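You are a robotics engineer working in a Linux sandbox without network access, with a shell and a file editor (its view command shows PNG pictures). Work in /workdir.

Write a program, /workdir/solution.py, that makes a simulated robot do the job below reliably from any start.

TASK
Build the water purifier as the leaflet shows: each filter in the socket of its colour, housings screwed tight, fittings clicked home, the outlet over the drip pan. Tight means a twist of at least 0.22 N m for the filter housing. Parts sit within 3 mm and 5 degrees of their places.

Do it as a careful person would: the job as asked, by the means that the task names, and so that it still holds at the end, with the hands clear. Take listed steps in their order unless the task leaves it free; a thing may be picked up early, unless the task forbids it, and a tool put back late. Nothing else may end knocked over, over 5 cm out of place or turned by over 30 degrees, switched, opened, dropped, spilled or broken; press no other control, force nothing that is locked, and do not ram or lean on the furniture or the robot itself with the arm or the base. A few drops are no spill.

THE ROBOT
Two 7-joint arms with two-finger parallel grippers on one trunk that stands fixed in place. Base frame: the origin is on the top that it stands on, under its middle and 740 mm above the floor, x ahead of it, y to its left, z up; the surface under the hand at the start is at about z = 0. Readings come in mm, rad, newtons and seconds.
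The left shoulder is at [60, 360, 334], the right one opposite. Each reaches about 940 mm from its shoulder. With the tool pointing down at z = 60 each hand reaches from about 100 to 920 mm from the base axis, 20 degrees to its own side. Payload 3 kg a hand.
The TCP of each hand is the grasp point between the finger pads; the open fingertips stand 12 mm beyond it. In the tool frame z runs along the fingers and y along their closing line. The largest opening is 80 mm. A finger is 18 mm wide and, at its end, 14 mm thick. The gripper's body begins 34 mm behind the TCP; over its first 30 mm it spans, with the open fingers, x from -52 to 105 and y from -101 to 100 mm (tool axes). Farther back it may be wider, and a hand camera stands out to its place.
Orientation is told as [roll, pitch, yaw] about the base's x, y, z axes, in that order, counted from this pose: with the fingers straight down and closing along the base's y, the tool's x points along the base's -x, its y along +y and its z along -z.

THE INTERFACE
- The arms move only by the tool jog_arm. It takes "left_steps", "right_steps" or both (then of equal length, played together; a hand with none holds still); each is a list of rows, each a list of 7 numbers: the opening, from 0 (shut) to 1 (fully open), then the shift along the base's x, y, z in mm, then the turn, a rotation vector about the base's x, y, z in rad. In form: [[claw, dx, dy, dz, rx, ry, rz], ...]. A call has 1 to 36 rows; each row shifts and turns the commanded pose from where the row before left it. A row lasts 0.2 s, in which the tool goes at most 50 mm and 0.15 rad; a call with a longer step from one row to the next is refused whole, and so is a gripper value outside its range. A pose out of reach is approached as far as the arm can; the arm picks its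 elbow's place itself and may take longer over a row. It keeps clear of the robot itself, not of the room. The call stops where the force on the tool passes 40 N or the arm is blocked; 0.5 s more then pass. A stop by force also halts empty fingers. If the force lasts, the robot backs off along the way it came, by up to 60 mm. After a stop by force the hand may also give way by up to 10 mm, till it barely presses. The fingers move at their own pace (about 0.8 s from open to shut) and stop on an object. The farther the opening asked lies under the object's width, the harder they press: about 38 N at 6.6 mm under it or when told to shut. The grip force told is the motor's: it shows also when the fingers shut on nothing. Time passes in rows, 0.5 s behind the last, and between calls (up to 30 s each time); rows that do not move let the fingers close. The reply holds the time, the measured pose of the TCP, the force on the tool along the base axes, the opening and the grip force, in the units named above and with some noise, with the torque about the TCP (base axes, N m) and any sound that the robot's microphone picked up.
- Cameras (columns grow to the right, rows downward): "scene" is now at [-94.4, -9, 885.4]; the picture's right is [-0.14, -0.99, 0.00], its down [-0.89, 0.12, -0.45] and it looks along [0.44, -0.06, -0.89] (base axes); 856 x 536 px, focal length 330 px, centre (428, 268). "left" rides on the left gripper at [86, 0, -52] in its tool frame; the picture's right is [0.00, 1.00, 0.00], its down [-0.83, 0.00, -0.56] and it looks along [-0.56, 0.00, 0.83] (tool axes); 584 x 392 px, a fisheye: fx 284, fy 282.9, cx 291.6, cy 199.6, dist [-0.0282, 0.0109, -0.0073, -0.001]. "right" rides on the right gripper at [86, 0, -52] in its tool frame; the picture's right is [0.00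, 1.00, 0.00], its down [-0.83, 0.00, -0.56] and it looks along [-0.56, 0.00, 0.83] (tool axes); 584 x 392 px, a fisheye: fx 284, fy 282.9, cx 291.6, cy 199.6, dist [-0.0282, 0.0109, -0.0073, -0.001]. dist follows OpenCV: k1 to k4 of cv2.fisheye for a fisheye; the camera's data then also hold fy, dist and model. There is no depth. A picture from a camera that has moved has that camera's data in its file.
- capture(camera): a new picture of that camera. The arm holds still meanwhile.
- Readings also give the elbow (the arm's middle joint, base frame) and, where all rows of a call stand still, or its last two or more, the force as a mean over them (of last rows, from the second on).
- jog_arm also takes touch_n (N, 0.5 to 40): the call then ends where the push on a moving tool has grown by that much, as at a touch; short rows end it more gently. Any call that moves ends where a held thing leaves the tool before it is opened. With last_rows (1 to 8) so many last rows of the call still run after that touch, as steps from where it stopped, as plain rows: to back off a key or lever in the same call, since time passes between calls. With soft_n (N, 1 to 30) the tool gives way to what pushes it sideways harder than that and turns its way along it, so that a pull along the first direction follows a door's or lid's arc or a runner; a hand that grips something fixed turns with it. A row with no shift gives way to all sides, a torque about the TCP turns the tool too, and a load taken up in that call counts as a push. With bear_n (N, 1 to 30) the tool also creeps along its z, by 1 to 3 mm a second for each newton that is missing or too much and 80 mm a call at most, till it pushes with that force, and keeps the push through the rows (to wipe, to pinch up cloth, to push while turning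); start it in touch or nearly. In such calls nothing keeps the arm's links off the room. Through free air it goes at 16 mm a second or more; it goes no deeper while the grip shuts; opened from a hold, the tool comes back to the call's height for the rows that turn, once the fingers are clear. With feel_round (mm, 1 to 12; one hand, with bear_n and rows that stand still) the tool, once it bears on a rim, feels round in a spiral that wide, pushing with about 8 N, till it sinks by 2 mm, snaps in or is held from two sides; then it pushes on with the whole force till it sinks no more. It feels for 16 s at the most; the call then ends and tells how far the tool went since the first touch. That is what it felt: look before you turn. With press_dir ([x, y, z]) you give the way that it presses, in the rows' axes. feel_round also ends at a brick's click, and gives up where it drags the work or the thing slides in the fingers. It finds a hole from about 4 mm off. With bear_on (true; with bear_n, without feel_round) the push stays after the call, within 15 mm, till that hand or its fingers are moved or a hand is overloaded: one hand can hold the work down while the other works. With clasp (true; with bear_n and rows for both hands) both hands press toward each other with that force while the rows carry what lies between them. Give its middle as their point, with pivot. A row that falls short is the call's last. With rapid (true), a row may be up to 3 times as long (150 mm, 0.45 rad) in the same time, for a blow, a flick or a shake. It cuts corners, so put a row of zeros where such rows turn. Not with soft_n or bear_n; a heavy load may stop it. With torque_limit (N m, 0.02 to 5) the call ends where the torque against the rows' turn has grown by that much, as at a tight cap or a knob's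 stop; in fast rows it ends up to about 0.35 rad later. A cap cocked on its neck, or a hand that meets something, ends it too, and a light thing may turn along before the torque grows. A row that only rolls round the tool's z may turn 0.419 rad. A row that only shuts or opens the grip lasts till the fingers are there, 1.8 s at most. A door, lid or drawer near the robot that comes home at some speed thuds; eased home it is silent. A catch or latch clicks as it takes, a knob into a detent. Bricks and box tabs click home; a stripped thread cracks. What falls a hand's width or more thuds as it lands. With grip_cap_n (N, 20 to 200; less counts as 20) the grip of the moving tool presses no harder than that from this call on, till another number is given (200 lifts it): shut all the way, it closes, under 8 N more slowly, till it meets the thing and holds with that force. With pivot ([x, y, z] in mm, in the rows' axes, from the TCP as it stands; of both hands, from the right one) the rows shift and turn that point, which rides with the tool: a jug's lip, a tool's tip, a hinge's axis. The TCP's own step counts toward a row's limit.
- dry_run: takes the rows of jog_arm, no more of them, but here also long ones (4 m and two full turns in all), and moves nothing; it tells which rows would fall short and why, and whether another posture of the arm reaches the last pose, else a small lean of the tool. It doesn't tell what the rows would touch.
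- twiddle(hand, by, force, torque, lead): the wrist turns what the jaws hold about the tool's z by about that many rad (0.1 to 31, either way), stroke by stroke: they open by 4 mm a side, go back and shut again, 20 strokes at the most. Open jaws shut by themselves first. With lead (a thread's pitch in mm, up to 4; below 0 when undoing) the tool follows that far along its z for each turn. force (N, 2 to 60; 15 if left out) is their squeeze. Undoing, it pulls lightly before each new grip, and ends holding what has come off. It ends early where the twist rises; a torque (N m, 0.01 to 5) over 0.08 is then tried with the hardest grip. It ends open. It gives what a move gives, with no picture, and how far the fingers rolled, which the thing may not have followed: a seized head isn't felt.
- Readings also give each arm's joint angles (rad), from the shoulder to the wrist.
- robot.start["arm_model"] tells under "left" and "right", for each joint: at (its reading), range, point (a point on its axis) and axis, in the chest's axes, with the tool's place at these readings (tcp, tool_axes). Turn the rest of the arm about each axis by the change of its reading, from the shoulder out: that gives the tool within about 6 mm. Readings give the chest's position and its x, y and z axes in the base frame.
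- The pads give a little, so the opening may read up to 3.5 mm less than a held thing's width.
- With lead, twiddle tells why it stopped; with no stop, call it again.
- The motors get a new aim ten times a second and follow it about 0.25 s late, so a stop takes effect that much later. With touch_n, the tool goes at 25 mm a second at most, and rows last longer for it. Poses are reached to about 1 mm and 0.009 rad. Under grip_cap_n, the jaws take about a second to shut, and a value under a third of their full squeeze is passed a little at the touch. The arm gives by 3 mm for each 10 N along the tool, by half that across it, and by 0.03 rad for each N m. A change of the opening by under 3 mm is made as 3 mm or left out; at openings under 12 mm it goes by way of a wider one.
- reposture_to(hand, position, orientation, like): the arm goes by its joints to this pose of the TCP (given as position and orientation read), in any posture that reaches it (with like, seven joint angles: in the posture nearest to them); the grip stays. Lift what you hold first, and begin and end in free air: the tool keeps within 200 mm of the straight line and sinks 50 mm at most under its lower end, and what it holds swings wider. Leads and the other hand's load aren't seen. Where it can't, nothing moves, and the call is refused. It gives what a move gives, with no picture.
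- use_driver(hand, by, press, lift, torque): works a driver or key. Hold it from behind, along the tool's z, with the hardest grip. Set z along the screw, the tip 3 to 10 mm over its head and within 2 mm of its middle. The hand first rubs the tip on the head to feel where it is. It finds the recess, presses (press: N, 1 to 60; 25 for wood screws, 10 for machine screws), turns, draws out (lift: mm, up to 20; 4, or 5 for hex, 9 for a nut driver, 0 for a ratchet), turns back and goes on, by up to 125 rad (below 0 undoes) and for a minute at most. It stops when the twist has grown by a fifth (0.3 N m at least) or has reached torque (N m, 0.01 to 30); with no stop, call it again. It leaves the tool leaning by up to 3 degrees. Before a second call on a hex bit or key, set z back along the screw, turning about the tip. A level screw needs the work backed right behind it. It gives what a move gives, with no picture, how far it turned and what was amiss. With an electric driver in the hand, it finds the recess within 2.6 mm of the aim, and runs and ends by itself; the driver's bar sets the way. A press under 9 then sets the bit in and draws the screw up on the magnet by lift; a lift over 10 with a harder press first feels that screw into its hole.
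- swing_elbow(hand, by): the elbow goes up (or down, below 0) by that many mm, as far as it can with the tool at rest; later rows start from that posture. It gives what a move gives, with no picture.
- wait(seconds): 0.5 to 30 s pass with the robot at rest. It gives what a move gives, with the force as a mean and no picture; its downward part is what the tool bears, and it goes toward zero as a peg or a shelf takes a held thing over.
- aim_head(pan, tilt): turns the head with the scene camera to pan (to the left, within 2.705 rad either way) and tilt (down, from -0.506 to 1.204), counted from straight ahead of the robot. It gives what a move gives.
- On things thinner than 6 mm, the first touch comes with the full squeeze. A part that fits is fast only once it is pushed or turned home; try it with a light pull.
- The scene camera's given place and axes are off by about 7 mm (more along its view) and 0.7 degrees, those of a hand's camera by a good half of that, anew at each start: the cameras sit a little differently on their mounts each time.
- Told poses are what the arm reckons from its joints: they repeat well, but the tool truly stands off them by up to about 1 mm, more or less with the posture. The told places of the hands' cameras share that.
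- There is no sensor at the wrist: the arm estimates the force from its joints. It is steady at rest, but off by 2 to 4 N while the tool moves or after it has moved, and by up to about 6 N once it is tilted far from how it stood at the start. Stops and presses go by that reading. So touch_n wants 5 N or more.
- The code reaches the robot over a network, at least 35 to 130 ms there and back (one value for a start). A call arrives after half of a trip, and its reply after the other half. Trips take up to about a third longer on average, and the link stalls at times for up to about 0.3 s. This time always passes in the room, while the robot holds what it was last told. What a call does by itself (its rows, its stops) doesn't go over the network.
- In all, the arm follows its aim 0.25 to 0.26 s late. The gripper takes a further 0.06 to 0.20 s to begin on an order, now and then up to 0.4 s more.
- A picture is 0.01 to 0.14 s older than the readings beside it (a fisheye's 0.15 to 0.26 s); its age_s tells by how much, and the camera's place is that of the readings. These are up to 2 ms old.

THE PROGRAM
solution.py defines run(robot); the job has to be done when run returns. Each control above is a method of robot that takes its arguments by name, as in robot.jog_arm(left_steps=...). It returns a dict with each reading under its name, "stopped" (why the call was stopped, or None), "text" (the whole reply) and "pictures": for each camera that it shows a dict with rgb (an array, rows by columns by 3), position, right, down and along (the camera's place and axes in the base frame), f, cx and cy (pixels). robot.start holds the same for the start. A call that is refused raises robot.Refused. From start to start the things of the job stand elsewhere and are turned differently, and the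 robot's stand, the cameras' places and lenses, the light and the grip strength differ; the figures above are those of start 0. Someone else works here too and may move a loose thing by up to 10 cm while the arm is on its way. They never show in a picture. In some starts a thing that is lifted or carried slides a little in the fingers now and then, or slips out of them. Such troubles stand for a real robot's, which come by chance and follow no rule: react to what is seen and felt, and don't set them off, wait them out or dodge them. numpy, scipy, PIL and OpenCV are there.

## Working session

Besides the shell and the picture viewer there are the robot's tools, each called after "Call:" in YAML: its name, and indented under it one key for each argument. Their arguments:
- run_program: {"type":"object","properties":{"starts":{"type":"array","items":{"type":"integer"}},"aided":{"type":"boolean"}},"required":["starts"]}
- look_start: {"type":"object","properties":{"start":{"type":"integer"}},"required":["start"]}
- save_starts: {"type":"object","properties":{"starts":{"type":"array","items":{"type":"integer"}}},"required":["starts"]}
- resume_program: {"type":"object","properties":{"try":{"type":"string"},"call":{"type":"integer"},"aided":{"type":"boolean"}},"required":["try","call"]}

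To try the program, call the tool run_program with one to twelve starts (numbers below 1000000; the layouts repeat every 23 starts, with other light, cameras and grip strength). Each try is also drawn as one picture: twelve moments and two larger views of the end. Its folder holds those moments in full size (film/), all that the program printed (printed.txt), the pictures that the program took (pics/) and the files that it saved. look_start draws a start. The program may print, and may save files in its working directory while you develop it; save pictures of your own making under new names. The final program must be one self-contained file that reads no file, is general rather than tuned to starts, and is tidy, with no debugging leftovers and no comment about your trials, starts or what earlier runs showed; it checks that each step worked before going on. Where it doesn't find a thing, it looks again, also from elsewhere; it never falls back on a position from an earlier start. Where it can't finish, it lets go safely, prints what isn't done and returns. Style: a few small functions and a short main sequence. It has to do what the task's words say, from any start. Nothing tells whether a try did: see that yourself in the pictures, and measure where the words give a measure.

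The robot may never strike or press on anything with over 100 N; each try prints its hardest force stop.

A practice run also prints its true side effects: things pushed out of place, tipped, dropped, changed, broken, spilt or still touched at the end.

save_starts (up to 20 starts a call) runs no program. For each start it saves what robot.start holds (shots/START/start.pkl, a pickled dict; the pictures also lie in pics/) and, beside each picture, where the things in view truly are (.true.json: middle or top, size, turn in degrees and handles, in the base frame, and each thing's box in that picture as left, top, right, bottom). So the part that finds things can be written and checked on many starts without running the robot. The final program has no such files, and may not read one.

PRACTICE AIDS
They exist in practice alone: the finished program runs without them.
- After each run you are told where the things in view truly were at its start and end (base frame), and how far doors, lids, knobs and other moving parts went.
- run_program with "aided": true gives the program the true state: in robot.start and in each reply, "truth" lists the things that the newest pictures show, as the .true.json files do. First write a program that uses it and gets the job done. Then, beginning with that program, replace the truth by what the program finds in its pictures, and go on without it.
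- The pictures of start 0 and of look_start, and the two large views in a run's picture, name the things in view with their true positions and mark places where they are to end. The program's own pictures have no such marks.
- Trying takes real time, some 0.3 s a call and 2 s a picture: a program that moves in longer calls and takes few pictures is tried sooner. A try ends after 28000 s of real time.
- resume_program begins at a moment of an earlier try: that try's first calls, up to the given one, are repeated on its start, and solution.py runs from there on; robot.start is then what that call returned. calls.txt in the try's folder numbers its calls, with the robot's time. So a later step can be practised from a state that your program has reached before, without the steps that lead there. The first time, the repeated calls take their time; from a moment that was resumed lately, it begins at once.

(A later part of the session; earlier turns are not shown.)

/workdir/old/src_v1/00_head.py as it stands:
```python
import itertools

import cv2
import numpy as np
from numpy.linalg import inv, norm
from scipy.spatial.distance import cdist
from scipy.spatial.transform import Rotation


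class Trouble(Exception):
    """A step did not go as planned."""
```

```bash
cd /workdir; cat src/85_handle.py src/90_build.py
```

```text
# ---------------------------------------------------------------- handling parts

IN_HAND = (4, .3, 4, .004, .1, .03)


def hover_over(arm, tool, q, height):
    arm.cell.use(arm, follow(arm.side, q, shift(z=height) @ tool)[0])


def check_neighbours(cell, view, point, *but):
    for part in cell.loose():
        if part in cell.things(*but) and norm(part.middle - point) < 200 and has_left(cell, part, [view]):
            part.pose = None
            raise Trouble(f'the {part.kind.name} has been moved')


def sight_part(cell, part, view):
    """Measures a part's pose anew from close by; tells how that differs from the pose that was planned for."""
    before, reverse = part.pose, frame(part.middle) @ HALF_TURN[1] @ frame(-part.middle)
    guesses = [Thing(part.shape, pose, 0, part.kind) for pose in [before] + [reverse @ before] * (not upright(before))]
    support = [settle(guess, [view], cell.things(part), widths=WIDE) - .08 * k for k, guess in enumerate(guesses)]
    part.pose = guesses[np.argmax(support)].pose
    log('  sight', part.kind.name, 'support', np.round(support, 2), (part.pose - before)[:3, 3], off(cell, part))
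    if max(support) < .45:
        part.pose = None
    if part.pose is None or norm(part.pose[:3, 3] - before[:3, 3]) > 8:
        raise Trouble(f'the {part.kind.name} is not where it was')
    return part.pose @ inv(before)


def take(cell, part, hold, start):
    """Looks at a part from above, grips it and lifts it; returns the arm."""
    arm, kind = cell.arms[hold[0]], part.kind
    grasp, width = kind.grasps[hold[1]], kind.widths[hold[1]]
    log('  take', kind.name, arm.side, 't%.0f' % cell.reading['time'], 'grasp', hold[1], 'w', width, 'lean %.0f' % np.degrees(np.arccos(-(start.poses[hold] @ grasp)[2, 2])), 'hover', start.hover, 'open', start.openings[hold[1]])
    part.failed.append(hold)
    arm.grip(start.openings[hold[1]])
    hover_over(arm, start.poses[hold] @ grasp, start.q[hold], start.hover)
    view = cell.look(arm.side)
    pose = sight_part(cell, part, view) @ start.poses[hold]
    check_neighbours(cell, view, part.middle, part)
    arm.reach(shift(z=min(start.hover, 15 + part.middle[2] * 2 - (pose @ grasp)[2, 3] + 12)) @ pose @ grasp)
    arm.go(pose @ grasp, touch_n=8)
    arm.grip(0, grip_cap_n=20 if kind is GASKET else 200)
    log('    gap', arm.gap, arm.read('finger_force'), p6(inv(pose @ grasp) @ arm.tool))
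    if not max(width - 4, 1) < arm.gap < width + 2.5:
        raise Trouble(f'the fingers did not close on the {kind.name}')
    arm.load, arm.held, arm.hold = part, inv(arm.tool) @ pose, hold
    arm.jog(shift(z=start.hover) @ arm.tool, step=25)
    part.failed.clear()
    return arm


def watch_load(arm, view):
    """Measures how the load sits in the fingers, in case it has slid."""
    part = arm.load
    part.pose = arm.tool @ arm.held
    pick = off(arm.cell, part)
    support = settle(part, [view], [], IN_HAND, (10, 7, 5, 3, 2, 1.5, 1), arm.tool)
    change = inv(arm.tool) @ part.pose @ inv(arm.held)
    log('    held support %.2f' % support, p6(change), 'fit', off(arm.cell, part), 'pick', pick)


def watch_base(cell, view, near):
    """Follows the base, which may slide, and fits its fittings round a point closely."""
    others, whole = cell.things(cell.base) + [arm.load for arm in cell.arms if arm.load], Thing(BASE, cell.base.pose, 0)
    support = settle(whole, [view], others, (6, 6, .15, .001, .001, .03), WIDE, frame(near))
    moved = apply(whole.pose @ inv(cell.base.pose), near[None])[0] - near
    close = Thing([solid for solid in BASE[1:] if norm((cell.base.pose @ solid.at)[:3, 3] - near) < 125], cell.base.pose, 0)
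    fine = settle(close, [view], others, (1.5, 1.5, .5, .001, .001, .003), (4, 3, 2, 1.5, 1), frame(near))
    log('    base whole %.2f' % support, moved, '%.2f' % np.degrees(rotvec(whole.pose @ inv(cell.base.pose))[2]), 'close %.2f' % fine, apply(close.pose @ inv(cell.base.pose), near[None])[0] - near, base_off(cell, near))
    return close.pose


def withdraw(arm):
    """Takes the hand off its work by the way that leaves most room."""
    back, up = -arm.tool[:3, 2], np.array([0, 0, 1.])
    ways = np.array([60 * up, 45 * up + 25 * back, 20 * up + 50 * back, 60 * back])
    paths = frame(ways[:, None] * np.linspace(.1, 1, 10)[:, None]) @ arm.tool
    room = arm.clutter(now=True).room(carry(paths, hand_balls(arm.gap))).min(-1)
    reached = follow(arm.side, np.tile(arm.joints, (len(ways), 1)), paths[:, -1])[1]
    arm.jog(paths[np.argmax(np.minimum(room, 1.5).sum(1) + 5 * reached + ways[:, 2] / 200), -1], step=15)


def let_go(arm, pose):
    """Opens the fingers, leaving the load at a pose, and withdraws."""
    part, arm.load, part.pose = arm.load, None, pose
    arm.grip(min(80, part.kind.widths[arm.hold[1]] + PLAY))
    withdraw(arm)


def lower(arm, goal, step=3):
    """Lowers the load toward a pose till it touches, and a little farther if it does not."""
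    arm.jog(shift(z=-6) @ goal @ inv(arm.held), step=step, touch_n=6)


def set_down(arm, stop):
    """Sets the load down at a stopover and looks where it has come to rest."""
    cell, part, goal = arm.cell, arm.load, stop.poses[arm.hold]
    hover_over(arm, goal @ inv(arm.held), stop.q[arm.hold], stop.hover)
    arm.reach(shift(z=25) @ goal @ inv(arm.held))
    view = cell.look(arm.side)
    watch_load(arm, view)
    check_neighbours(cell, view, goal[:3, 3])
    lower(arm, goal)
    say(arm, 'down', goal)
    let_go(arm, frame(goal[:3, 3], rot(2, np.arctan2(goal[1, 0], goal[0, 0]))) if upright(goal) else goal)
    sight_part(cell, part, cell.look(arm.side))


def shelve(cell, part):
    """Moves a part to a free spot."""
    start = pickups(cell, part)
    hold, stop = choose(cell, part, start.costs)
    set_down(take(cell, part, hold, start), stop)


# ---------------------------------------------------------------- building

TIGHT = .42


def height(arm, goal):
    return (arm.tool @ arm.held - goal)[2, 3]


def drop_on(arm, goal, slack):
    """Lowers a gasket round its socket till the fingertips meet the rim."""
    lower(arm, goal, 2)
    say(arm, 'touch', goal)


def slide_in(arm, goal, slack):
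    """Lowers a part into its seat, and feels for the seat if the part stops on a rim."""
    lower(arm, goal)
    say(arm, 'touch', goal)
    arm.press(10)
    say(arm, 'bear', goal)
    if height(arm, goal) > slack:
        arm.press(10, feel_round=4)
        say(arm, 'feel', goal)
    if height(arm, goal) > slack + 2:
        raise Trouble(f'the {arm.load.kind.name} does not go into its seat')


def click_in(arm, goal, slack):
    """Pushes a fitting onto its pegs till it is heard to click."""
    arm.cell.heard = ''
    slide_in(arm, goal, slack)
    for push in (lambda: arm.press(22), lambda: arm.press(30), lambda: arm.press(30, feel_round=3),
                 lambda: arm.jog(shift(z=-4) @ arm.tool, step=.5)):
        if 'snap' not in arm.cell.heard:
            push()
            say(arm, 'push', goal)
    if 'snap' not in arm.cell.heard:
        raise Trouble(f'the {arm.load.kind.name} does not click')


def screw_tight(cell, housing):
    """Grips a housing's cap from above and turns it down its thread till it is tight."""
    tools = cell.base.pose @ housing.seat @ shift(z=10) @ ALL_ROUND @ grasp(0, 0, 94)
    rated = [rate(arm.side, arm.clutter(cell.things(housing)), tools, hand_balls(72), 45) for arm in cell.arms]
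    side = np.argmin([np.minimum(costs, 5).mean() + .2 * (arm is not cell.active) for arm, (costs, _) in zip(cell.arms, rated)])
    arm, (costs, q) = cell.arms[side], rated[side]
    k = np.argmin(costs + .5 * (q[:, 6] + .8) ** 2)
    log('  screw', arm.side, costs.round(1), q[k])
    arm.grip(72)
    hover_over(arm, tools[k], q[k], 45)
    arm.reach(shift(z=25) @ tools[k])
    arm.go(tools[k], touch_n=8)
    rolled, stopped = 0, None
    while rolled < 24 and not stopped:
        reply = cell.call('twiddle', hand=arm.side, by=10, force=30, torque=TIGHT, lead=4)
        rolled, stopped = rolled + float(re.search(r'fingers rolled: (\S+)', reply['text'])[1]), reply['stopped']
        log('    rolled', rolled, 't%.0f' % reply['time'], (arm.tool - tools[k])[:3, 3], arm.joints)
    arm.opening = 72.
    arm.jog(shift(z=50) @ arm.tool)
    if rolled < 10 or 'twist' not in (stopped or ''):
        raise Trouble('the housing does not screw tight')


class Step:
    """A part's seat on the base and how it is put in. Counted up from the seat: entry is where the part meets the
    base, stop where the hand lets go of it, and slack how much higher it may seem to end."""

    def __init__(self, name, kind, seat, put_in, entry, stop=0., slack=5.):
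        self.name, self.kind, self.seat, self.put_in = name, kind, seat, put_in
        self.entry, self.stop, self.slack = entry, stop, slack


def leaflet_steps(sockets):
    """The steps in the leaflet's order, given the seat of each filter."""
    return ([Step(f'gasket {k}', GASKET, seat, drop_on, 22, 20.5) for k, seat in enumerate(SEATS, 1)]
            + [Step(kind.name, kind, seat, slide_in, 22, slack=10) for kind, seat in zip(FILTERS, sockets)]
            + [Step(f'housing {k}', HOUSING, seat @ shift(z=8), slide_in, 88, 10, 2.5) for k, seat in enumerate(SEATS, 1)]
            + [Step(f'jumper {k}', JUMPER, seat, click_in, 9) for k, seat in enumerate(JUMPER_SEATS, 1)]
            + [Step('gauge', GAUGE, GAUGE_SEAT, click_in, 9), Step('knob', KNOB, KNOB_SEAT, click_in, 9),
               Step('drip pan', PAN, PAN_SEAT, slide_in, 5, slack=2), Step('drip grid', GRID, PAN_SEAT @ shift(z=4), slide_in, 14, 3),
               Step('outlet', OUTLET, OUTLET_SEAT, click_in, 9)])


def make_room(cell, step):
    """Before a tall part goes in, moves the parts away that it would wall in."""
    for part in cell.loose() if step.kind in (*FILTERS, HOUSING) else ():
        if part.kind not in FILTERS and norm(part.middle - (cell.base.pose @ step.seat)[:3, 3]) < 220:
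            if pickups(cell, part, towers(cell)).costs.min() > pickups(cell, part).costs.min() + 2.5:
                log('  walled in', part.kind.name, part.middle)
                shelve(cell, part)


def fetch(cell, step):
    """Brings a part over its seat, by way of stopovers where it needs a new grasp; returns the arm and the pose."""
    kind, parts = step.kind, [part for part in cell.loose(step.kind) if part.pose is not None]
    if not parts:
        raise Trouble(f'no {kind.name} is to be seen')
    for _ in range(4):
        seats = cell.base.pose @ step.seat @ shift(z=step.stop) @ kind.alike
        home = Holds(cell, kind, seats, cell.things(*parts[:len(parts) == 1]), step.entry - step.stop + 45)
        part, start = min(((part, pickups(cell, part)) for part in parts),
                          key=lambda pair: min((pair[1].costs + home.costs).min(), pair[1].costs.min() + 2 * DETOUR))
        hold, goal = choose(cell, part, start.costs, home)
        arm, parts = take(cell, part, hold, start), [part]
        if goal is home:
            hover_over(arm, home.poses[hold] @ inv(arm.held), home.q[hold], home.hover)
            return arm, home.poses[hold]
        set_down(arm, goal)
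    raise Trouble(f'no good grasp of the {kind.name}')


def confirm(cell, part, view):
    guess = Thing(part.shape, part.pose, 0, part.kind)
    support = settle(guess, [view], cell.things(part), (3, 3, 3, .05, .05, .05), (5, 4, 3, 2, 1.5, 1))
    log('    confirm %.2f' % support, p6(inv(part.pose) @ guess.pose), 'clear %.2f' % Sight(view, part, cell.things(part)).clear)
    truth_at(cell, part.seat, 12)


def install(cell, step):
    make_room(cell, step)
    arm, goal = fetch(cell, step)
    part, over = arm.load, shift(z=step.entry - step.stop)
    arm.reach(shift(z=12) @ over @ goal @ inv(arm.held))
    view = cell.look(arm.side)
    watch_load(arm, view)
    goal = watch_base(cell, view, goal[:3, 3]) @ inv(cell.base.pose) @ goal
    arm.go(shift(z=5) @ over @ goal @ inv(arm.held))
    step.put_in(arm, goal, step.slack)
    part.seat, part.doubt = step.seat, 2
    let_go(arm, cell.base.pose @ step.seat @ shift(z=10 * (step.kind is HOUSING)))
    if step.kind is HOUSING:
        screw_tight(cell, part)
        part.pose = cell.base.pose @ step.seat
    confirm(cell, part, cell.look(cell.active.side))


def unblock(cell, part):
    """Moves the neighbour that is most in the way of a part."""
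    def hindrance(other):
        pose, other.pose = other.pose, None
        cost, other.pose = pickups(cell, part).costs.min(), pose
        return cost
    near = [other for other in cell.loose() if other in cell.things(part) and norm(other.middle - part.middle) < 260]
    near = [other for other in near if np.isfinite(pickups(cell, other).costs).any()]
    if near:
        shelve(cell, min(near, key=lambda other: (hindrance(other), norm(other.middle - part.middle))))


def free_hand(arm):
    """Takes a hand off its work, and sets down what it holds."""
    if not arm.load:
        arm.grip(min(80, max(arm.opening, arm.gap + PLAY)))
        return withdraw(arm)
    arm.jog(shift(z=max(30, 130 - (arm.tool @ arm.held)[2, 3] + 30 * (arm.load.kind is HOUSING))) @ arm.tool)
    start = np.full((2, len(arm.load.kind.grasps)), np.inf)
    start[arm.hold] = 0
    set_down(arm, choose(arm.cell, arm.load, start)[1])


def recover(cell, trouble):
    if isinstance(trouble, Blocked) and not cell.active.load:
        return unblock(cell, trouble.part)
    spot = cell.active.tool[:3, 3] * (1, 1, 0)
    free_hand(cell.active)
    search(cell, spot)


def carry_out(cell, step):
    """Does a step, and after trouble tries again; tells whether it is done."""
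    trouble = None
    for _ in range(7):
        try:
            if trouble:
                recover(cell, trouble)
            log('STEP', step.name, 't%.0f' % cell.reading['time'])
            install(cell, step)
            save(cell)
            return True
        except Trouble as caught:
            trouble = caught
            log('!!', caught, 't%.0f' % cell.reading['time'])
            if any(part.seat is step.seat for part in cell.parts): return True
    print(f'The {step.name} is not in place: {trouble}.')
    return False


def build(cell, steps):
    for step in steps:
        if not carry_out(cell, step):
            break
    for arm in cell.arms:
        arm.travel(PARKED)


def run(robot):
    cell = Cell(robot)
    look_round(cell)
    build(cell, leaflet_steps(SEATS))
```

```bash
cd /workdir; cat src/00_head.py src/05_dev.py src/10_geom.py src/20_arm.py src/30_kit.py
```

```text
import contextlib
import itertools
import re

import cv2
import numpy as np
from numpy.linalg import inv, norm
from scipy.spatial.distance import cdist
from scipy.spatial.transform import Rotation


class Trouble(Exception):
    """A step did not go as planned."""


class Blocked(Trouble):
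    """No hand can get at a part, or bring it on."""

    def __init__(self, why, part):
        super().__init__(why)
        self.part = part
import pickle
COUNT = [0]
import os
def log(*a, **k): print(*a, **k, flush=True, **({'file': open('log.txt', 'a')} if '/runs/' in os.getcwd() else {}))
def dump(cell, name, reply, balls):
    COUNT[0] += 1
    pickle.dump(dict(name=name, reply=reply, balls=balls, reading=cell.reading), open(f'p{COUNT[0]:03d}.pkl', 'wb'))
OFFERS = []
def p6(T): return np.r_[T[:3, 3], np.degrees(rotvec(T))]
def save(cell, name='state.pkl'):
    pickle.dump(dict(middle=cell.middle, base=cell.base.pose, leaflet=cell.fixtures[-1].pose, parts=[(p.pose, p.seat) for p in cell.parts],
                     cams={n: (c.mount, c.woods) for n, c in cell.cameras.items()}), open(name, 'wb'))
def load(cell, name):
    s = pickle.load(open(name, 'rb')); cell.middle = s['middle']; cell.base.pose = s['base']; cell.bounds.append(walls(cell.middle))
    cell.fixtures.append(Thing(LEAFLET, s['leaflet'], 6)); cell.parts = [Thing(k.shape, p, 3, k) for k, (p, _) in zip(KIT, s['parts'])]
    for p, (_, seat) in zip(cell.parts, s['parts']): p.seat = seat
    for n, (m, w) in s['cams'].items(): cell.cameras[n].mount, cell.cameras[n].woods = m, w
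TRUTH = []
def off(cell, part):
    """estimate minus truth, where the truth is told"""
    T = [t for t in TRUTH if norm(t['centre'] - part.middle) < 30]
    return 'err ' + str((part.middle - min(T, key=lambda t: norm(t['centre'] - part.middle))['centre']).round(1)) if T else ''
_dump = dump
def dump(cell, name, reply, balls):
    _dump(cell, name, reply, balls); TRUTH[:] = reply.get('truth') or []
def say(arm, tag, ref=None):
    r = arm.cell.reading; lines = [l for l in r['text'].split('\n') if not l.startswith(('left', 'right', 'time', 'chest', 'head ', 'stopped'))]
    log('   ', tag, 't%.0f' % r['time'], p6(inv(ref) @ arm.tool @ arm.held) if ref is not None else '', 'F', arm.read('force'), 'M', arm.read('moment'), 'gap', arm.read('finger_gap'), r['stopped'], lines)
def truth_at(cell, seat, reach=25):
    for t in TRUTH:
        c = apply(inv(cell.base.pose @ seat), np.array([t['centre']], float))[0]
        if norm(c[:2]) < reach and 'base' not in t['name']: log('    truth', t['name'], c, 'yaw', t['yaw'], 'tilt', t['tilt'], t['foot_top_z'])
def note(cell, name, arguments):
    r = cell.reading; lines = [l for l in r['text'].split('\n') if l.startswith('heard')]
    if lines or r['stopped'] and 'as much as was asked' not in r['stopped']: log('    *', name, 't%.0f' % r['time'], (r['stopped'] or '')[:150], lines)
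def base_off(cell, near):
    T = [t for t in TRUTH if 'base' in t['name']]
    return 'true ' + str((np.array(T[0]['centre'][:2]) - cell.base.pose[:2, 3]).round(1)) + ' %.1f' % ((T[0]['yaw'] - np.degrees(rotvec(cell.base.pose)[2]) + 90) % 180 - 90) if T else ''
# ---------------------------------------------------------------- frames

def rot(axis, angle):
    """Rotation matrices about x, y or z (0, 1, 2), for one angle or an array of them."""
    angle = np.asarray(angle, float)
    R = np.zeros(angle.shape + (3, 3))
    j, k = (axis + 1) % 3, (axis + 2) % 3
    R[..., axis, axis] = 1
    R[..., j, j] = R[..., k, k] = np.cos(angle)
    R[..., k, j], R[..., j, k] = np.sin(angle), -np.sin(angle)
    return R


def frame(p=(0, 0, 0), R=np.eye(3)):
    p, R = np.asarray(p, float), np.asarray(R, float)
    T = np.zeros(np.broadcast_shapes(p.shape[:-1], R.shape[:-2]) + (4, 4))
    T[..., :3, :3], T[..., :3, 3], T[..., 3, 3] = R, p, 1
    return T


def shift(x=0., y=0., z=0.):
    return frame((x, y, z))


def turn(axis, angle):
    return frame(R=rot(axis, angle))


def nudge(v):
    """The frame of a shift and a rotation vector, six numbers."""
    return frame(v[:3], cv2.Rodrigues(np.array(v[3:6], float))[0])


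def rotvec(R):
    return Rotation.from_matrix(R[..., :3, :3]).as_rotvec()


def apply(T, points):
    return points @ np.swapaxes(T[..., :3, :3], -1, -2) + T[..., None, :3, 3]


def unit(v):
    return v / (norm(v, axis=-1, keepdims=True) + 1e-12)


# ---------------------------------------------------------------- shapes

class Solid:
    """A box or a turned body: its distance field, and samples of its edges.

    An edge sample is a row of point, tangent, the normals of the two faces, and a flag for a sharp crease."""

    def __init__(self, colour, at, half, bore, edges, profile=None):
        self.colour, self.at, self.half, self.bore, self.profile = colour, at, np.array(half, float), bore, profile
        self.inverse = inv(at)
        self.edges = np.hstack([apply(at, edges[:, :3])]
                               + [edges[:, k:k + 3] @ at[:3, :3].T for k in (3, 6, 9)] + [edges[:, 12:]])

    def distance(self, points):
        p = apply(self.inverse, points)
        d = np.abs(p) - self.half
        if self.profile is not None:
            r = np.hypot(p[..., 0], p[..., 1])
            outer = r - np.interp(p[..., 2], self.profile[:, 1], self.profile[:, 0])
            d = np.stack([np.maximum(outer, self.bore - r) if self.bore else outer, d[..., 2]], -1)
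        return norm(np.maximum(d, 0), axis=-1) + np.minimum(d.max(-1), 0)


def line_samples(a, b, n1, n2, sharp, step):
    count = max(1, round(norm(b - a) / step))
    points = a + np.outer((np.arange(count) + .5) / count, b - a)
    return np.hstack([points, np.tile([*unit(b - a), *n1, *n2, sharp], (count, 1))])


def box(colour, low, high, at=np.eye(4), step=2.):
    half, axes, edges = np.subtract(high, low) / 2, np.eye(3), []
    for i, s, t in itertools.product(range(3), (-1, 1), (-1, 1)):
        n1, n2 = s * axes[i - 1], t * axes[i - 2]
        middle, along = (n1 + n2) * half, axes[i] * half
        edges.append(line_samples(middle - along, middle + along, n1, n2, 1, step))
    return Solid(colour, at @ frame(np.add(low, high) / 2), half, 0, np.vstack(edges))


def lathe(colour, profile, at=np.eye(4), bore=0., step=2.):
    """A body turned about z from its outline: (radius, z) pairs from bottom to top."""
    profile = np.array(profile, float)
    middle = (profile[0, 1] + profile[-1, 1]) / 2
    profile[:, 1] -= middle
    loop = np.array([(r, 0, z) for r, z in [(bore, profile[0, 1]), *profile, (bore, profile[-1, 1])]])
    normals = np.cross([0, 1, 0], unit(np.roll(loop, -1, 0) - loop))
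    facets = max(24, 2 * round(np.pi * profile[:, 0].max() / step))
    half_facet, edges = rot(2, np.pi / facets), []
    for i, (corner, n, before) in enumerate(zip(loop, normals, np.roll(normals, 1, 0))):
        if corner[0] > 0:
            edges.append([[*corner, 0, 1, 0, *before, *n, before @ n < .5]])
            if 0 < i < len(profile) and abs(n[2]) < .9:
                edges.append(line_samples(corner, loop[i + 1], half_facet @ n, n @ half_facet, 0, step))
    edges = np.vstack(edges)
    round_about = [np.hstack([(edges[:, :12].reshape(-1, 4, 3) @ R.T).reshape(-1, 12), edges[:, 12:]])
                   for R in rot(2, np.arange(facets) * 2 * np.pi / facets)]
    radius = profile[:, 0].max()
    half = (radius, radius, profile[-1, 1])
    return Solid(colour, at @ shift(z=middle), half, bore, np.vstack(round_about), profile)


def rod(colour, a, b, radius):
    along = np.subtract(b, a)
    R = Rotation.align_vectors([along], [[0, 0, 1]])[0].as_matrix()
    return lathe(colour, [(radius, 0), (radius, norm(along))], frame(a, R))


def distance(shape, pose, points):
    """From the points to the nearest solid of a shape (a list of solids) that stands at pose."""
    local = apply(inv(pose), points)
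    return np.min([solid.distance(local) for solid in shape], axis=0)



# ---------------------------------------------------------------- the arms' build

LIMITS = np.array([[-2.862, -1.727, -2.862, .105, -2.862, -.575, -3.647],
                   [2.862, 1.727, 2.862, 3.036, 2.862, 3.124, 2.076]])
SHOULDER, UPPER_ARM, FOREARM, HAND = np.array([(60, -360, 334), (82.5, 0, 316), (-82.5, 0, 384), (-88, 0, 207)])
MIRROR = {'right': np.eye(4), 'left': np.diag([1., -1, 1, 1])}
DOWN = np.diag([-1., 1, -1, 1])
EASY = np.array([0, 0, 0, 2., 0, 1.1, 0])
PARKED = np.array([0, -.9, 0, 2.1, 0, 1.3, 0])
LINK_BALLS = [np.array(balls, float) for balls in (
    [(0, 0, -160, 66), (0, 0, -90, 66), (0, 62, 0, 68), (0, -62, 0, 68)],
    [(0, 0, 70, 68), (0, 0, 150, 64)],
    [(0, 0, 215, 62), (45, 0, 275, 66), (82.5, 52, 316, 62), (82.5, -52, 316, 62)],
    [(-50, 0, 50, 66), (-82.5, 0, 105, 60)],
    [(0, 0, -230, 58), (0, 35, -175, 50), (0, 75, -125, 38), (0, 88, -70, 40), (0, 80, 0, 54), (0, 30, 0, 54)],
    [(0, 0, 0, 52), (-45, 0, 0, 52), (-88, 0, -38, 48), (-88, 0, 20, 48), (-88, 0, 70, 48)])]


def link_frames(side, q):
    """The frames of the six links and of the tool, for one posture or a stack of them."""
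    R = list(itertools.accumulate((rot(2 - i % 2, q[..., i]) for i in range(7)), np.matmul))
    elbow = SHOULDER + R[2] @ UPPER_ARM
    wrist = elbow + R[3] @ FOREARM
    origins = [SHOULDER, SHOULDER, SHOULDER, elbow, wrist, wrist, wrist + R[5] @ HAND]
    frames = [MIRROR[side] @ frame(p, axes) for p, axes in zip(origins, R)]
    return frames[:6], frames[6] @ MIRROR[side]


def postures(side, tools, steps=48):
    """All postures for a stack of tool poses, found by stepping the last joint, and the pose that each is for."""
    tools = MIRROR[side] @ tools @ MIRROR[side]
    index = np.repeat(np.arange(len(tools)), steps)
    q7 = np.tile(np.linspace(*LIMITS[:, 6], steps), len(tools))
    R6 = tools[index, :3, :3] @ rot(2, -q7)
    v = np.einsum('nji,nj->ni', R6, SHOULDER - tools[index, :3, 3]) + HAND
    a, b = norm(UPPER_ARM), norm(FOREARM)
    with np.errstate(invalid='ignore'):
        q4 = np.arccos(((v ** 2).sum(1) - a * a - b * b) / (2 * a * b))
        q4 += np.arctan2(UPPER_ARM[0], UPPER_ARM[2]) - np.arctan2(FOREARM[0], FOREARM[2])
        u = -FOREARM - rot(1, -q4) @ UPPER_ARM
        spread = np.arccos(u[:, 2] / np.hypot(v[:, 0], v[:, 2]))
    found = []
    for bend in (spread, -spread):
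        q6 = (np.arctan2(-v[:, 0], v[:, 2]) + bend + 1.8) % (2 * np.pi) - 1.8
        k = np.flatnonzero((q6 > LIMITS[0, 5]) & (q6 < LIMITS[1, 5]))
        w = np.einsum('nij,nj->ni', rot(1, q6[k]), v[k])
        q5 = np.angle(u[k, 0] * (w[:, 0] - 1j * w[:, 1]))
        R = R6[k] @ rot(1, -q6[k]) @ rot(2, -q5) @ rot(1, -q4[k])
        for s in (1, -1):
            q1, q3 = np.arctan2(s * R[:, 1, 2], s * R[:, 0, 2]), np.arctan2(s * R[:, 2, 1], -s * R[:, 2, 0])
            found.append(np.c_[q1, s * np.arccos(R[:, 2, 2].clip(-1, 1)), q3, q4[k], q5, q6[k], q7[k], index[k]])
    found = np.vstack(found)
    found = found[leeway(found[:, :7]) > .08]
    return found[:, :7], found[:, 7].astype(int)


def leeway(q):
    return np.minimum(q - LIMITS[0], LIMITS[1] - q).min(-1)


def strain(q):
    """How awkward postures are: far from the easy one, near a joint's end or nearly stretched out."""
    return ((q - EASY) ** 2 @ [.1, .1, .25, .05, .15, .1, .05] + 30 * np.maximum(0, .35 - leeway(q)) ** 2
            + 20 * np.maximum(0, .9 - q[..., 3]) ** 2)


def hand_balls(opening):
    """Balls (x, y, z, radius) that fill the hand, in the tool frame."""
    grid, y = itertools.product, opening / 2
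    fingers = [(x, side * (y + out), z, r) for side in (-1, 1) for xs, outs, z, r in (
        ((-7, 7), (2, 12), 10, 2), ((0,), (7,), 0, 9), ((0,), (10,), -14, 12), ((0,), (13,), -28, 13))
        for x, out in grid(xs, outs)]
    body = [*grid((-10, 10), np.linspace(-91, 91, 13), [-44], [10]), *grid([0], np.linspace(-80, 80, 7), [-62], [23]),
            *grid([0], np.linspace(-76, 76, 5), [-86], [28]), (0, 0, -122, 46), *grid([0], (-62, 62), [-128], [30])]
    plug = [*grid([-48], (-13, 13), (-49, -77), [4]), (-36, 0, -63, 18)]
    camera = [(x, s, z, 3) for (x, z), s in grid(((102, -62), (92, -49), (78, -59), (88, -73)), (-10, 10))]
    return np.array(fingers + body + plug + camera + [(90, 0, -61, 14), (64, 0, -74, 12), (42, 0, -80, 12)], float)


def carry(T, balls):
    centres = apply(T, balls[..., :3])
    return np.concatenate([centres, np.broadcast_to(balls[..., 3:], centres.shape[:-1] + (1,))], -1)


def arm_balls(side, q, in_hand):
    """The balls of the links, from the shoulder out, and of the hand with its load."""
    links, tool = link_frames(side, q)
    return [carry(T, balls) for T, balls in zip(links, LINK_BALLS)] + [carry(tool, in_hand)]


def ball_gap(a, b):
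    a, b = a[..., None, :], b[..., None, :, :]
    return (norm(a[..., :3] - b[..., :3], axis=-1) - a[..., 3] - b[..., 3]).min((-1, -2))


def follow(side, q, tools):
    """The postures nearest to q that reach the tool poses, and whether they do."""
    goal = MIRROR[side] @ tools @ MIRROR[side]
    for _ in range(8):
        links, tool = link_frames('right', q)
        axes = np.stack([T[..., :3, 2 - i % 2] for i, T in enumerate(links + [tool])], -2)
        levers = np.stack([(tool - T)[..., :3, 3] for T in links + [tool]], -2)
        J = np.concatenate([np.cross(axes, levers) / 300, axes], -1)
        miss = np.concatenate([(goal - tool)[..., :3, 3] / 300, rotvec(goal @ inv(tool))], -1)
        yielding = J * np.clip(np.minimum(q - LIMITS[0], LIMITS[1] - q) / .4, .02, 1)[..., None] ** 2
        step = yielding @ np.linalg.solve(np.swapaxes(J, -1, -2) @ yielding + 1e-5 * np.eye(6), miss[..., None])
        q = q + step[..., 0] / np.maximum(1, 2 * np.abs(step).max(-2))
    return q, (norm(miss, axis=-1) < 1e-3) & (leeway(q) > .05)


# ---------------------------------------------------------------- the kit

WOOD, WHITE, DARK, BLUE, GREEN, BEIGE, CLEAR, STEEL = range(8)
TOP = 40
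RIM = 62
SOCKETS = {'sediment': (-135, BEIGE), 'carbon': (-45, DARK), 'membrane': (45, BLUE), 'mineral': (135, GREEN)}
SEATS = [shift(x, 52, TOP) for x, _ in SOCKETS.values()]
JUMPER_SEATS = [shift(x, -8, TOP) for x in (-90, 0, 90)]
GAUGE_SEAT, KNOB_SEAT, OUTLET_SEAT, PAN_SEAT = (shift(x, y, TOP) for x, y in
                                                ((-140, -58), (-60, -58), (45, -58), (125, -61)))
HALF_TURN = turn(2, [0, np.pi])
ALL_ROUND = turn(2, np.arange(24) * np.pi / 12)
QUARTER = np.pi / 2


def base_shape():
    pegs = [seat @ shift(x) for seat in JUMPER_SEATS for x in (-20, 20)] + [GAUGE_SEAT, KNOB_SEAT, OUTLET_SEAT]
    tray = [((36.3, -31.1, 0), (39.1, 31.1, 5)), ((14, 28.3, 0), (36.3, 31.1, 5)), ((-36.3, 28.3, 0), (-14, 31.1, 5))]
    return ([box(WHITE, (-189.4, -99.4, 2), (189.4, 99.4, TOP - 2), step=8)]
            + [lathe(colour, [(23.1, 0), (23.1, RIM - TOP)], seat, 18.5) for seat, (_, colour) in zip(SEATS, SOCKETS.values())]
            + [lathe(STEEL, [(4.5, 0), (4.5, 8.5)], peg) for peg in pegs]
            + [box(WHITE, low, high, PAN_SEAT @ T, 4) for low, high in tray for T in HALF_TURN])


def tip_depth(tilt):
    """How far the fingers' lowest corner lies under the TCP of a tilted hand."""
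    return 12 * np.cos(tilt) + 9 * abs(np.sin(tilt))


def grasp(spin, tilt, height, back=0.):
    """A tool pose in a part's frame; with a positive tilt the hand leans so that its camera rises."""
    return turn(2, spin) @ shift(back * np.sign(tilt), 0, height) @ turn(1, tilt) @ DOWN


def low_grasps(spin, tips, tilts):
    """Grasps from above whose fingertips stay at the given height."""
    return [grasp(spin, t, tips + tip_depth(t)) for t in np.radians(tilts)]


def side_grasps(spin, height, axis_height, tilts):
    """Grasps of a part that may lie on its side, drawn back so that the fingertips then clear the table."""
    return [grasp(spin, t, height, max(0, 2 + tip_depth(QUARTER - abs(t)) - axis_height)) for t in np.radians(tilts)]


def lying(height, slope=0.):
    return shift(z=height) @ turn(0, QUARTER + slope)


class Kind:
    """A sort of part: its shape, its turns that look alike, its grasps by their width in the jaws, its ways to rest."""

    def __init__(self, name, shape, alike, grips, rests=(), leans=(0,)):
        self.name, self.shape, self.alike, self.rests, self.leans = name, shape, alike, [np.eye(4), *rests], turn(0, leans)
        grips = [(width, G, hand_balls(min(80, width + PLAY))) for width, grasps in grips.items() for G in grasps]
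        self.widths, self.grasps, self.hands = map(np.array, zip(*(
            (width, G, hand) for width, G, hand in grips if (distance(shape, inv(G), hand[:, :3]) > hand[:, 3] + 1).all())))
        points = np.vstack([solid.edges[:, :3] for solid in shape])
        self.middle = (points.min(0) + points.max(0)) / 2
        points = points[np.unique(np.round(points / 14), axis=0, return_index=True)[1]]
        self.balls = np.c_[points, np.full(len(points), 3.)]


def outlet_shape():
    bends = [(0, 26), (0, 111.5), (4.2, 121.8), (14.5, 126), (68, 126), (73, 124), (75, 119), (75, 109)]
    return ([lathe(WHITE, [(20.1, 0), (21.1, 1), (21.1, 12), (20.1, 13)]), lathe(WHITE, [(11, 13), (11, 23), (8, 26)])]
            + [rod(STEEL, (x, 0, z), (u, 0, w), 3.7) for (x, z), (u, w) in zip(bends, bends[1:])])


PLAY = 15
TILTS = (0, -12, 15, -22, 30, -29, 42, 52)
BASE = base_shape()
LEAFLET = [box(WHITE, (-210, 0, 4), (210, 3, 301), turn(0, -.52), 8), box(WHITE, (-205, 15, 0), (205, 150, 21), step=40)]
GASKET = Kind('gasket', [lathe(DARK, [(27.5, 0), (28.5, 1), (28.5, 7), (27.5, 8)], bore=24)], ALL_ROUND,
              {4.8: [shift(y=y) @ G for y in (-25.8, 25.8) for G in low_grasps(0, 3.5, TILTS)]})
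FILTERS = [Kind(name + ' filter', [lathe(WHITE, [(18, 0), (18, 15)]), lathe(colour, [(17, 15), (17, 94.3), (15.3, 96)])],
                ALL_ROUND, {34: side_grasps(0, 82, 17, (0, -20, 20, -40, 40, -60, 60, -90, 75, 90))}, [lying(18, .01)])
           for name, (_, colour) in SOCKETS.items()]
HOUSING = Kind('housing', [lathe(CLEAR, [(26.6, 0), (26.6, 80)]), lathe(WHITE, [(28.7, 80), (28.7, 98.5), (26.2, 101)])], ALL_ROUND,
               {57: side_grasps(0, 90, 28, (0, -20, 20, -30, -40, -50, -60, -75, -90, -110, 45, 60, 75, 90, 110, 130)),
                53: side_grasps(0, 50, 27, (-70, -90, -110, 70, 90, 110)) + side_grasps(0, 18, 27, (-90, -115, 90, 115))},
               [lying(26.6, -.025)])
JUMPER = Kind('jumper', [lathe(WHITE, [(9.5, 0), (9.5, 11.2), (8.5, 11.5), (8.5, 26.3), (5.3, 30)], shift(x), step=1.7)
                         for x in (-20, 20)] + [rod(BLUE, (-11, 0, 20.4), (11, 0, 20.4), 5)], HALF_TURN,
              {57: [grasp(QUARTER, t, 23) for t in np.radians((0, -12, 12, -24))]
               + side_grasps(QUARTER, 21.5, 9.5, (-40, -45, -55, -70, -90, -112, 55, 60, 75, 90, 112, 130)),
               30: [inv(lying(9.5, .03)) @ T @ G for T in shift(20, -15) @ HALF_TURN for G in low_grasps(0, 2.5, (0, -22, 22, 45))]
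               + [inv(lying(9.5, .03)) @ T @ G for T in shift(-20, -15) @ HALF_TURN for G in low_grasps(0, 2.5, (0, -22, 22, 45))]},
              [lying(9.5, .03)], leans=(0, -.22, .22))
KNOB = Kind('knob', [lathe(BLUE, [(16, 0), (16, 17.5), (13.5, 20)])], ALL_ROUND, {32: low_grasps(0, 5, TILTS)})
GAUGE = Kind('gauge', [lathe(WOOD, [(11, 0), (11, 14)]), lathe(WOOD, [(20, 14), (20, 25)]), lathe(WHITE, [(19.7, 25), (19.7, 26)])],
             ALL_ROUND, {40: low_grasps(0, 10, TILTS) + [G @ shift(z=-6) for G in low_grasps(0, 12, (-35, 55))]})
PAN = Kind('drip pan', [box(STEEL, (-35.5, -27.5, 0), (35.5, 27.5, 2.8))]
           + [box(STEEL, low, (35.5, 27.5, 18), T) for low in ((-35.5, 24.7, 0), (32.7, -27.5, 0)) for T in HALF_TURN],
           HALF_TURN, {71: low_grasps(QUARTER, 7, TILTS), 55: low_grasps(0, 7, TILTS)})
GRID = Kind('drip grid', [box(BLUE, (-31, 20, 0), (31, 23, 20), T) for T in HALF_TURN]
            + [box(BLUE, (x - 1.7, -20, 16), (x + 1.7, 20, 20)) for x in np.linspace(-29.3, 29.3, 8)],
            HALF_TURN, {62: low_grasps(QUARTER, 14, TILTS[:5]), 46: low_grasps(0, 14, TILTS[:5])})
OUTLET = Kind('outlet', outlet_shape(), HALF_TURN[:1],
              {9: [T @ G for T in HALF_TURN for z in (55, 95) for G in side_grasps(QUARTER, z, 21.7 - z / 8, (-42, -55, -70, -90, 55, 70, 90))]
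               + [grasp(spin, t, 123) for spin in (0, np.pi) for t in np.radians((0, -20, 20))]},
              [T @ lying(21.7, .125) @ T for T in HALF_TURN])
KIT = [GASKET] * 4 + FILTERS + [HOUSING] * 4 + [JUMPER] * 3 + [KNOB, GAUGE, PAN, GRID, OUTLET]
PLAINEST_FIRST = FILTERS + [GRID, KNOB, HOUSING, JUMPER, OUTLET, GAUGE, PAN, GASKET]
```

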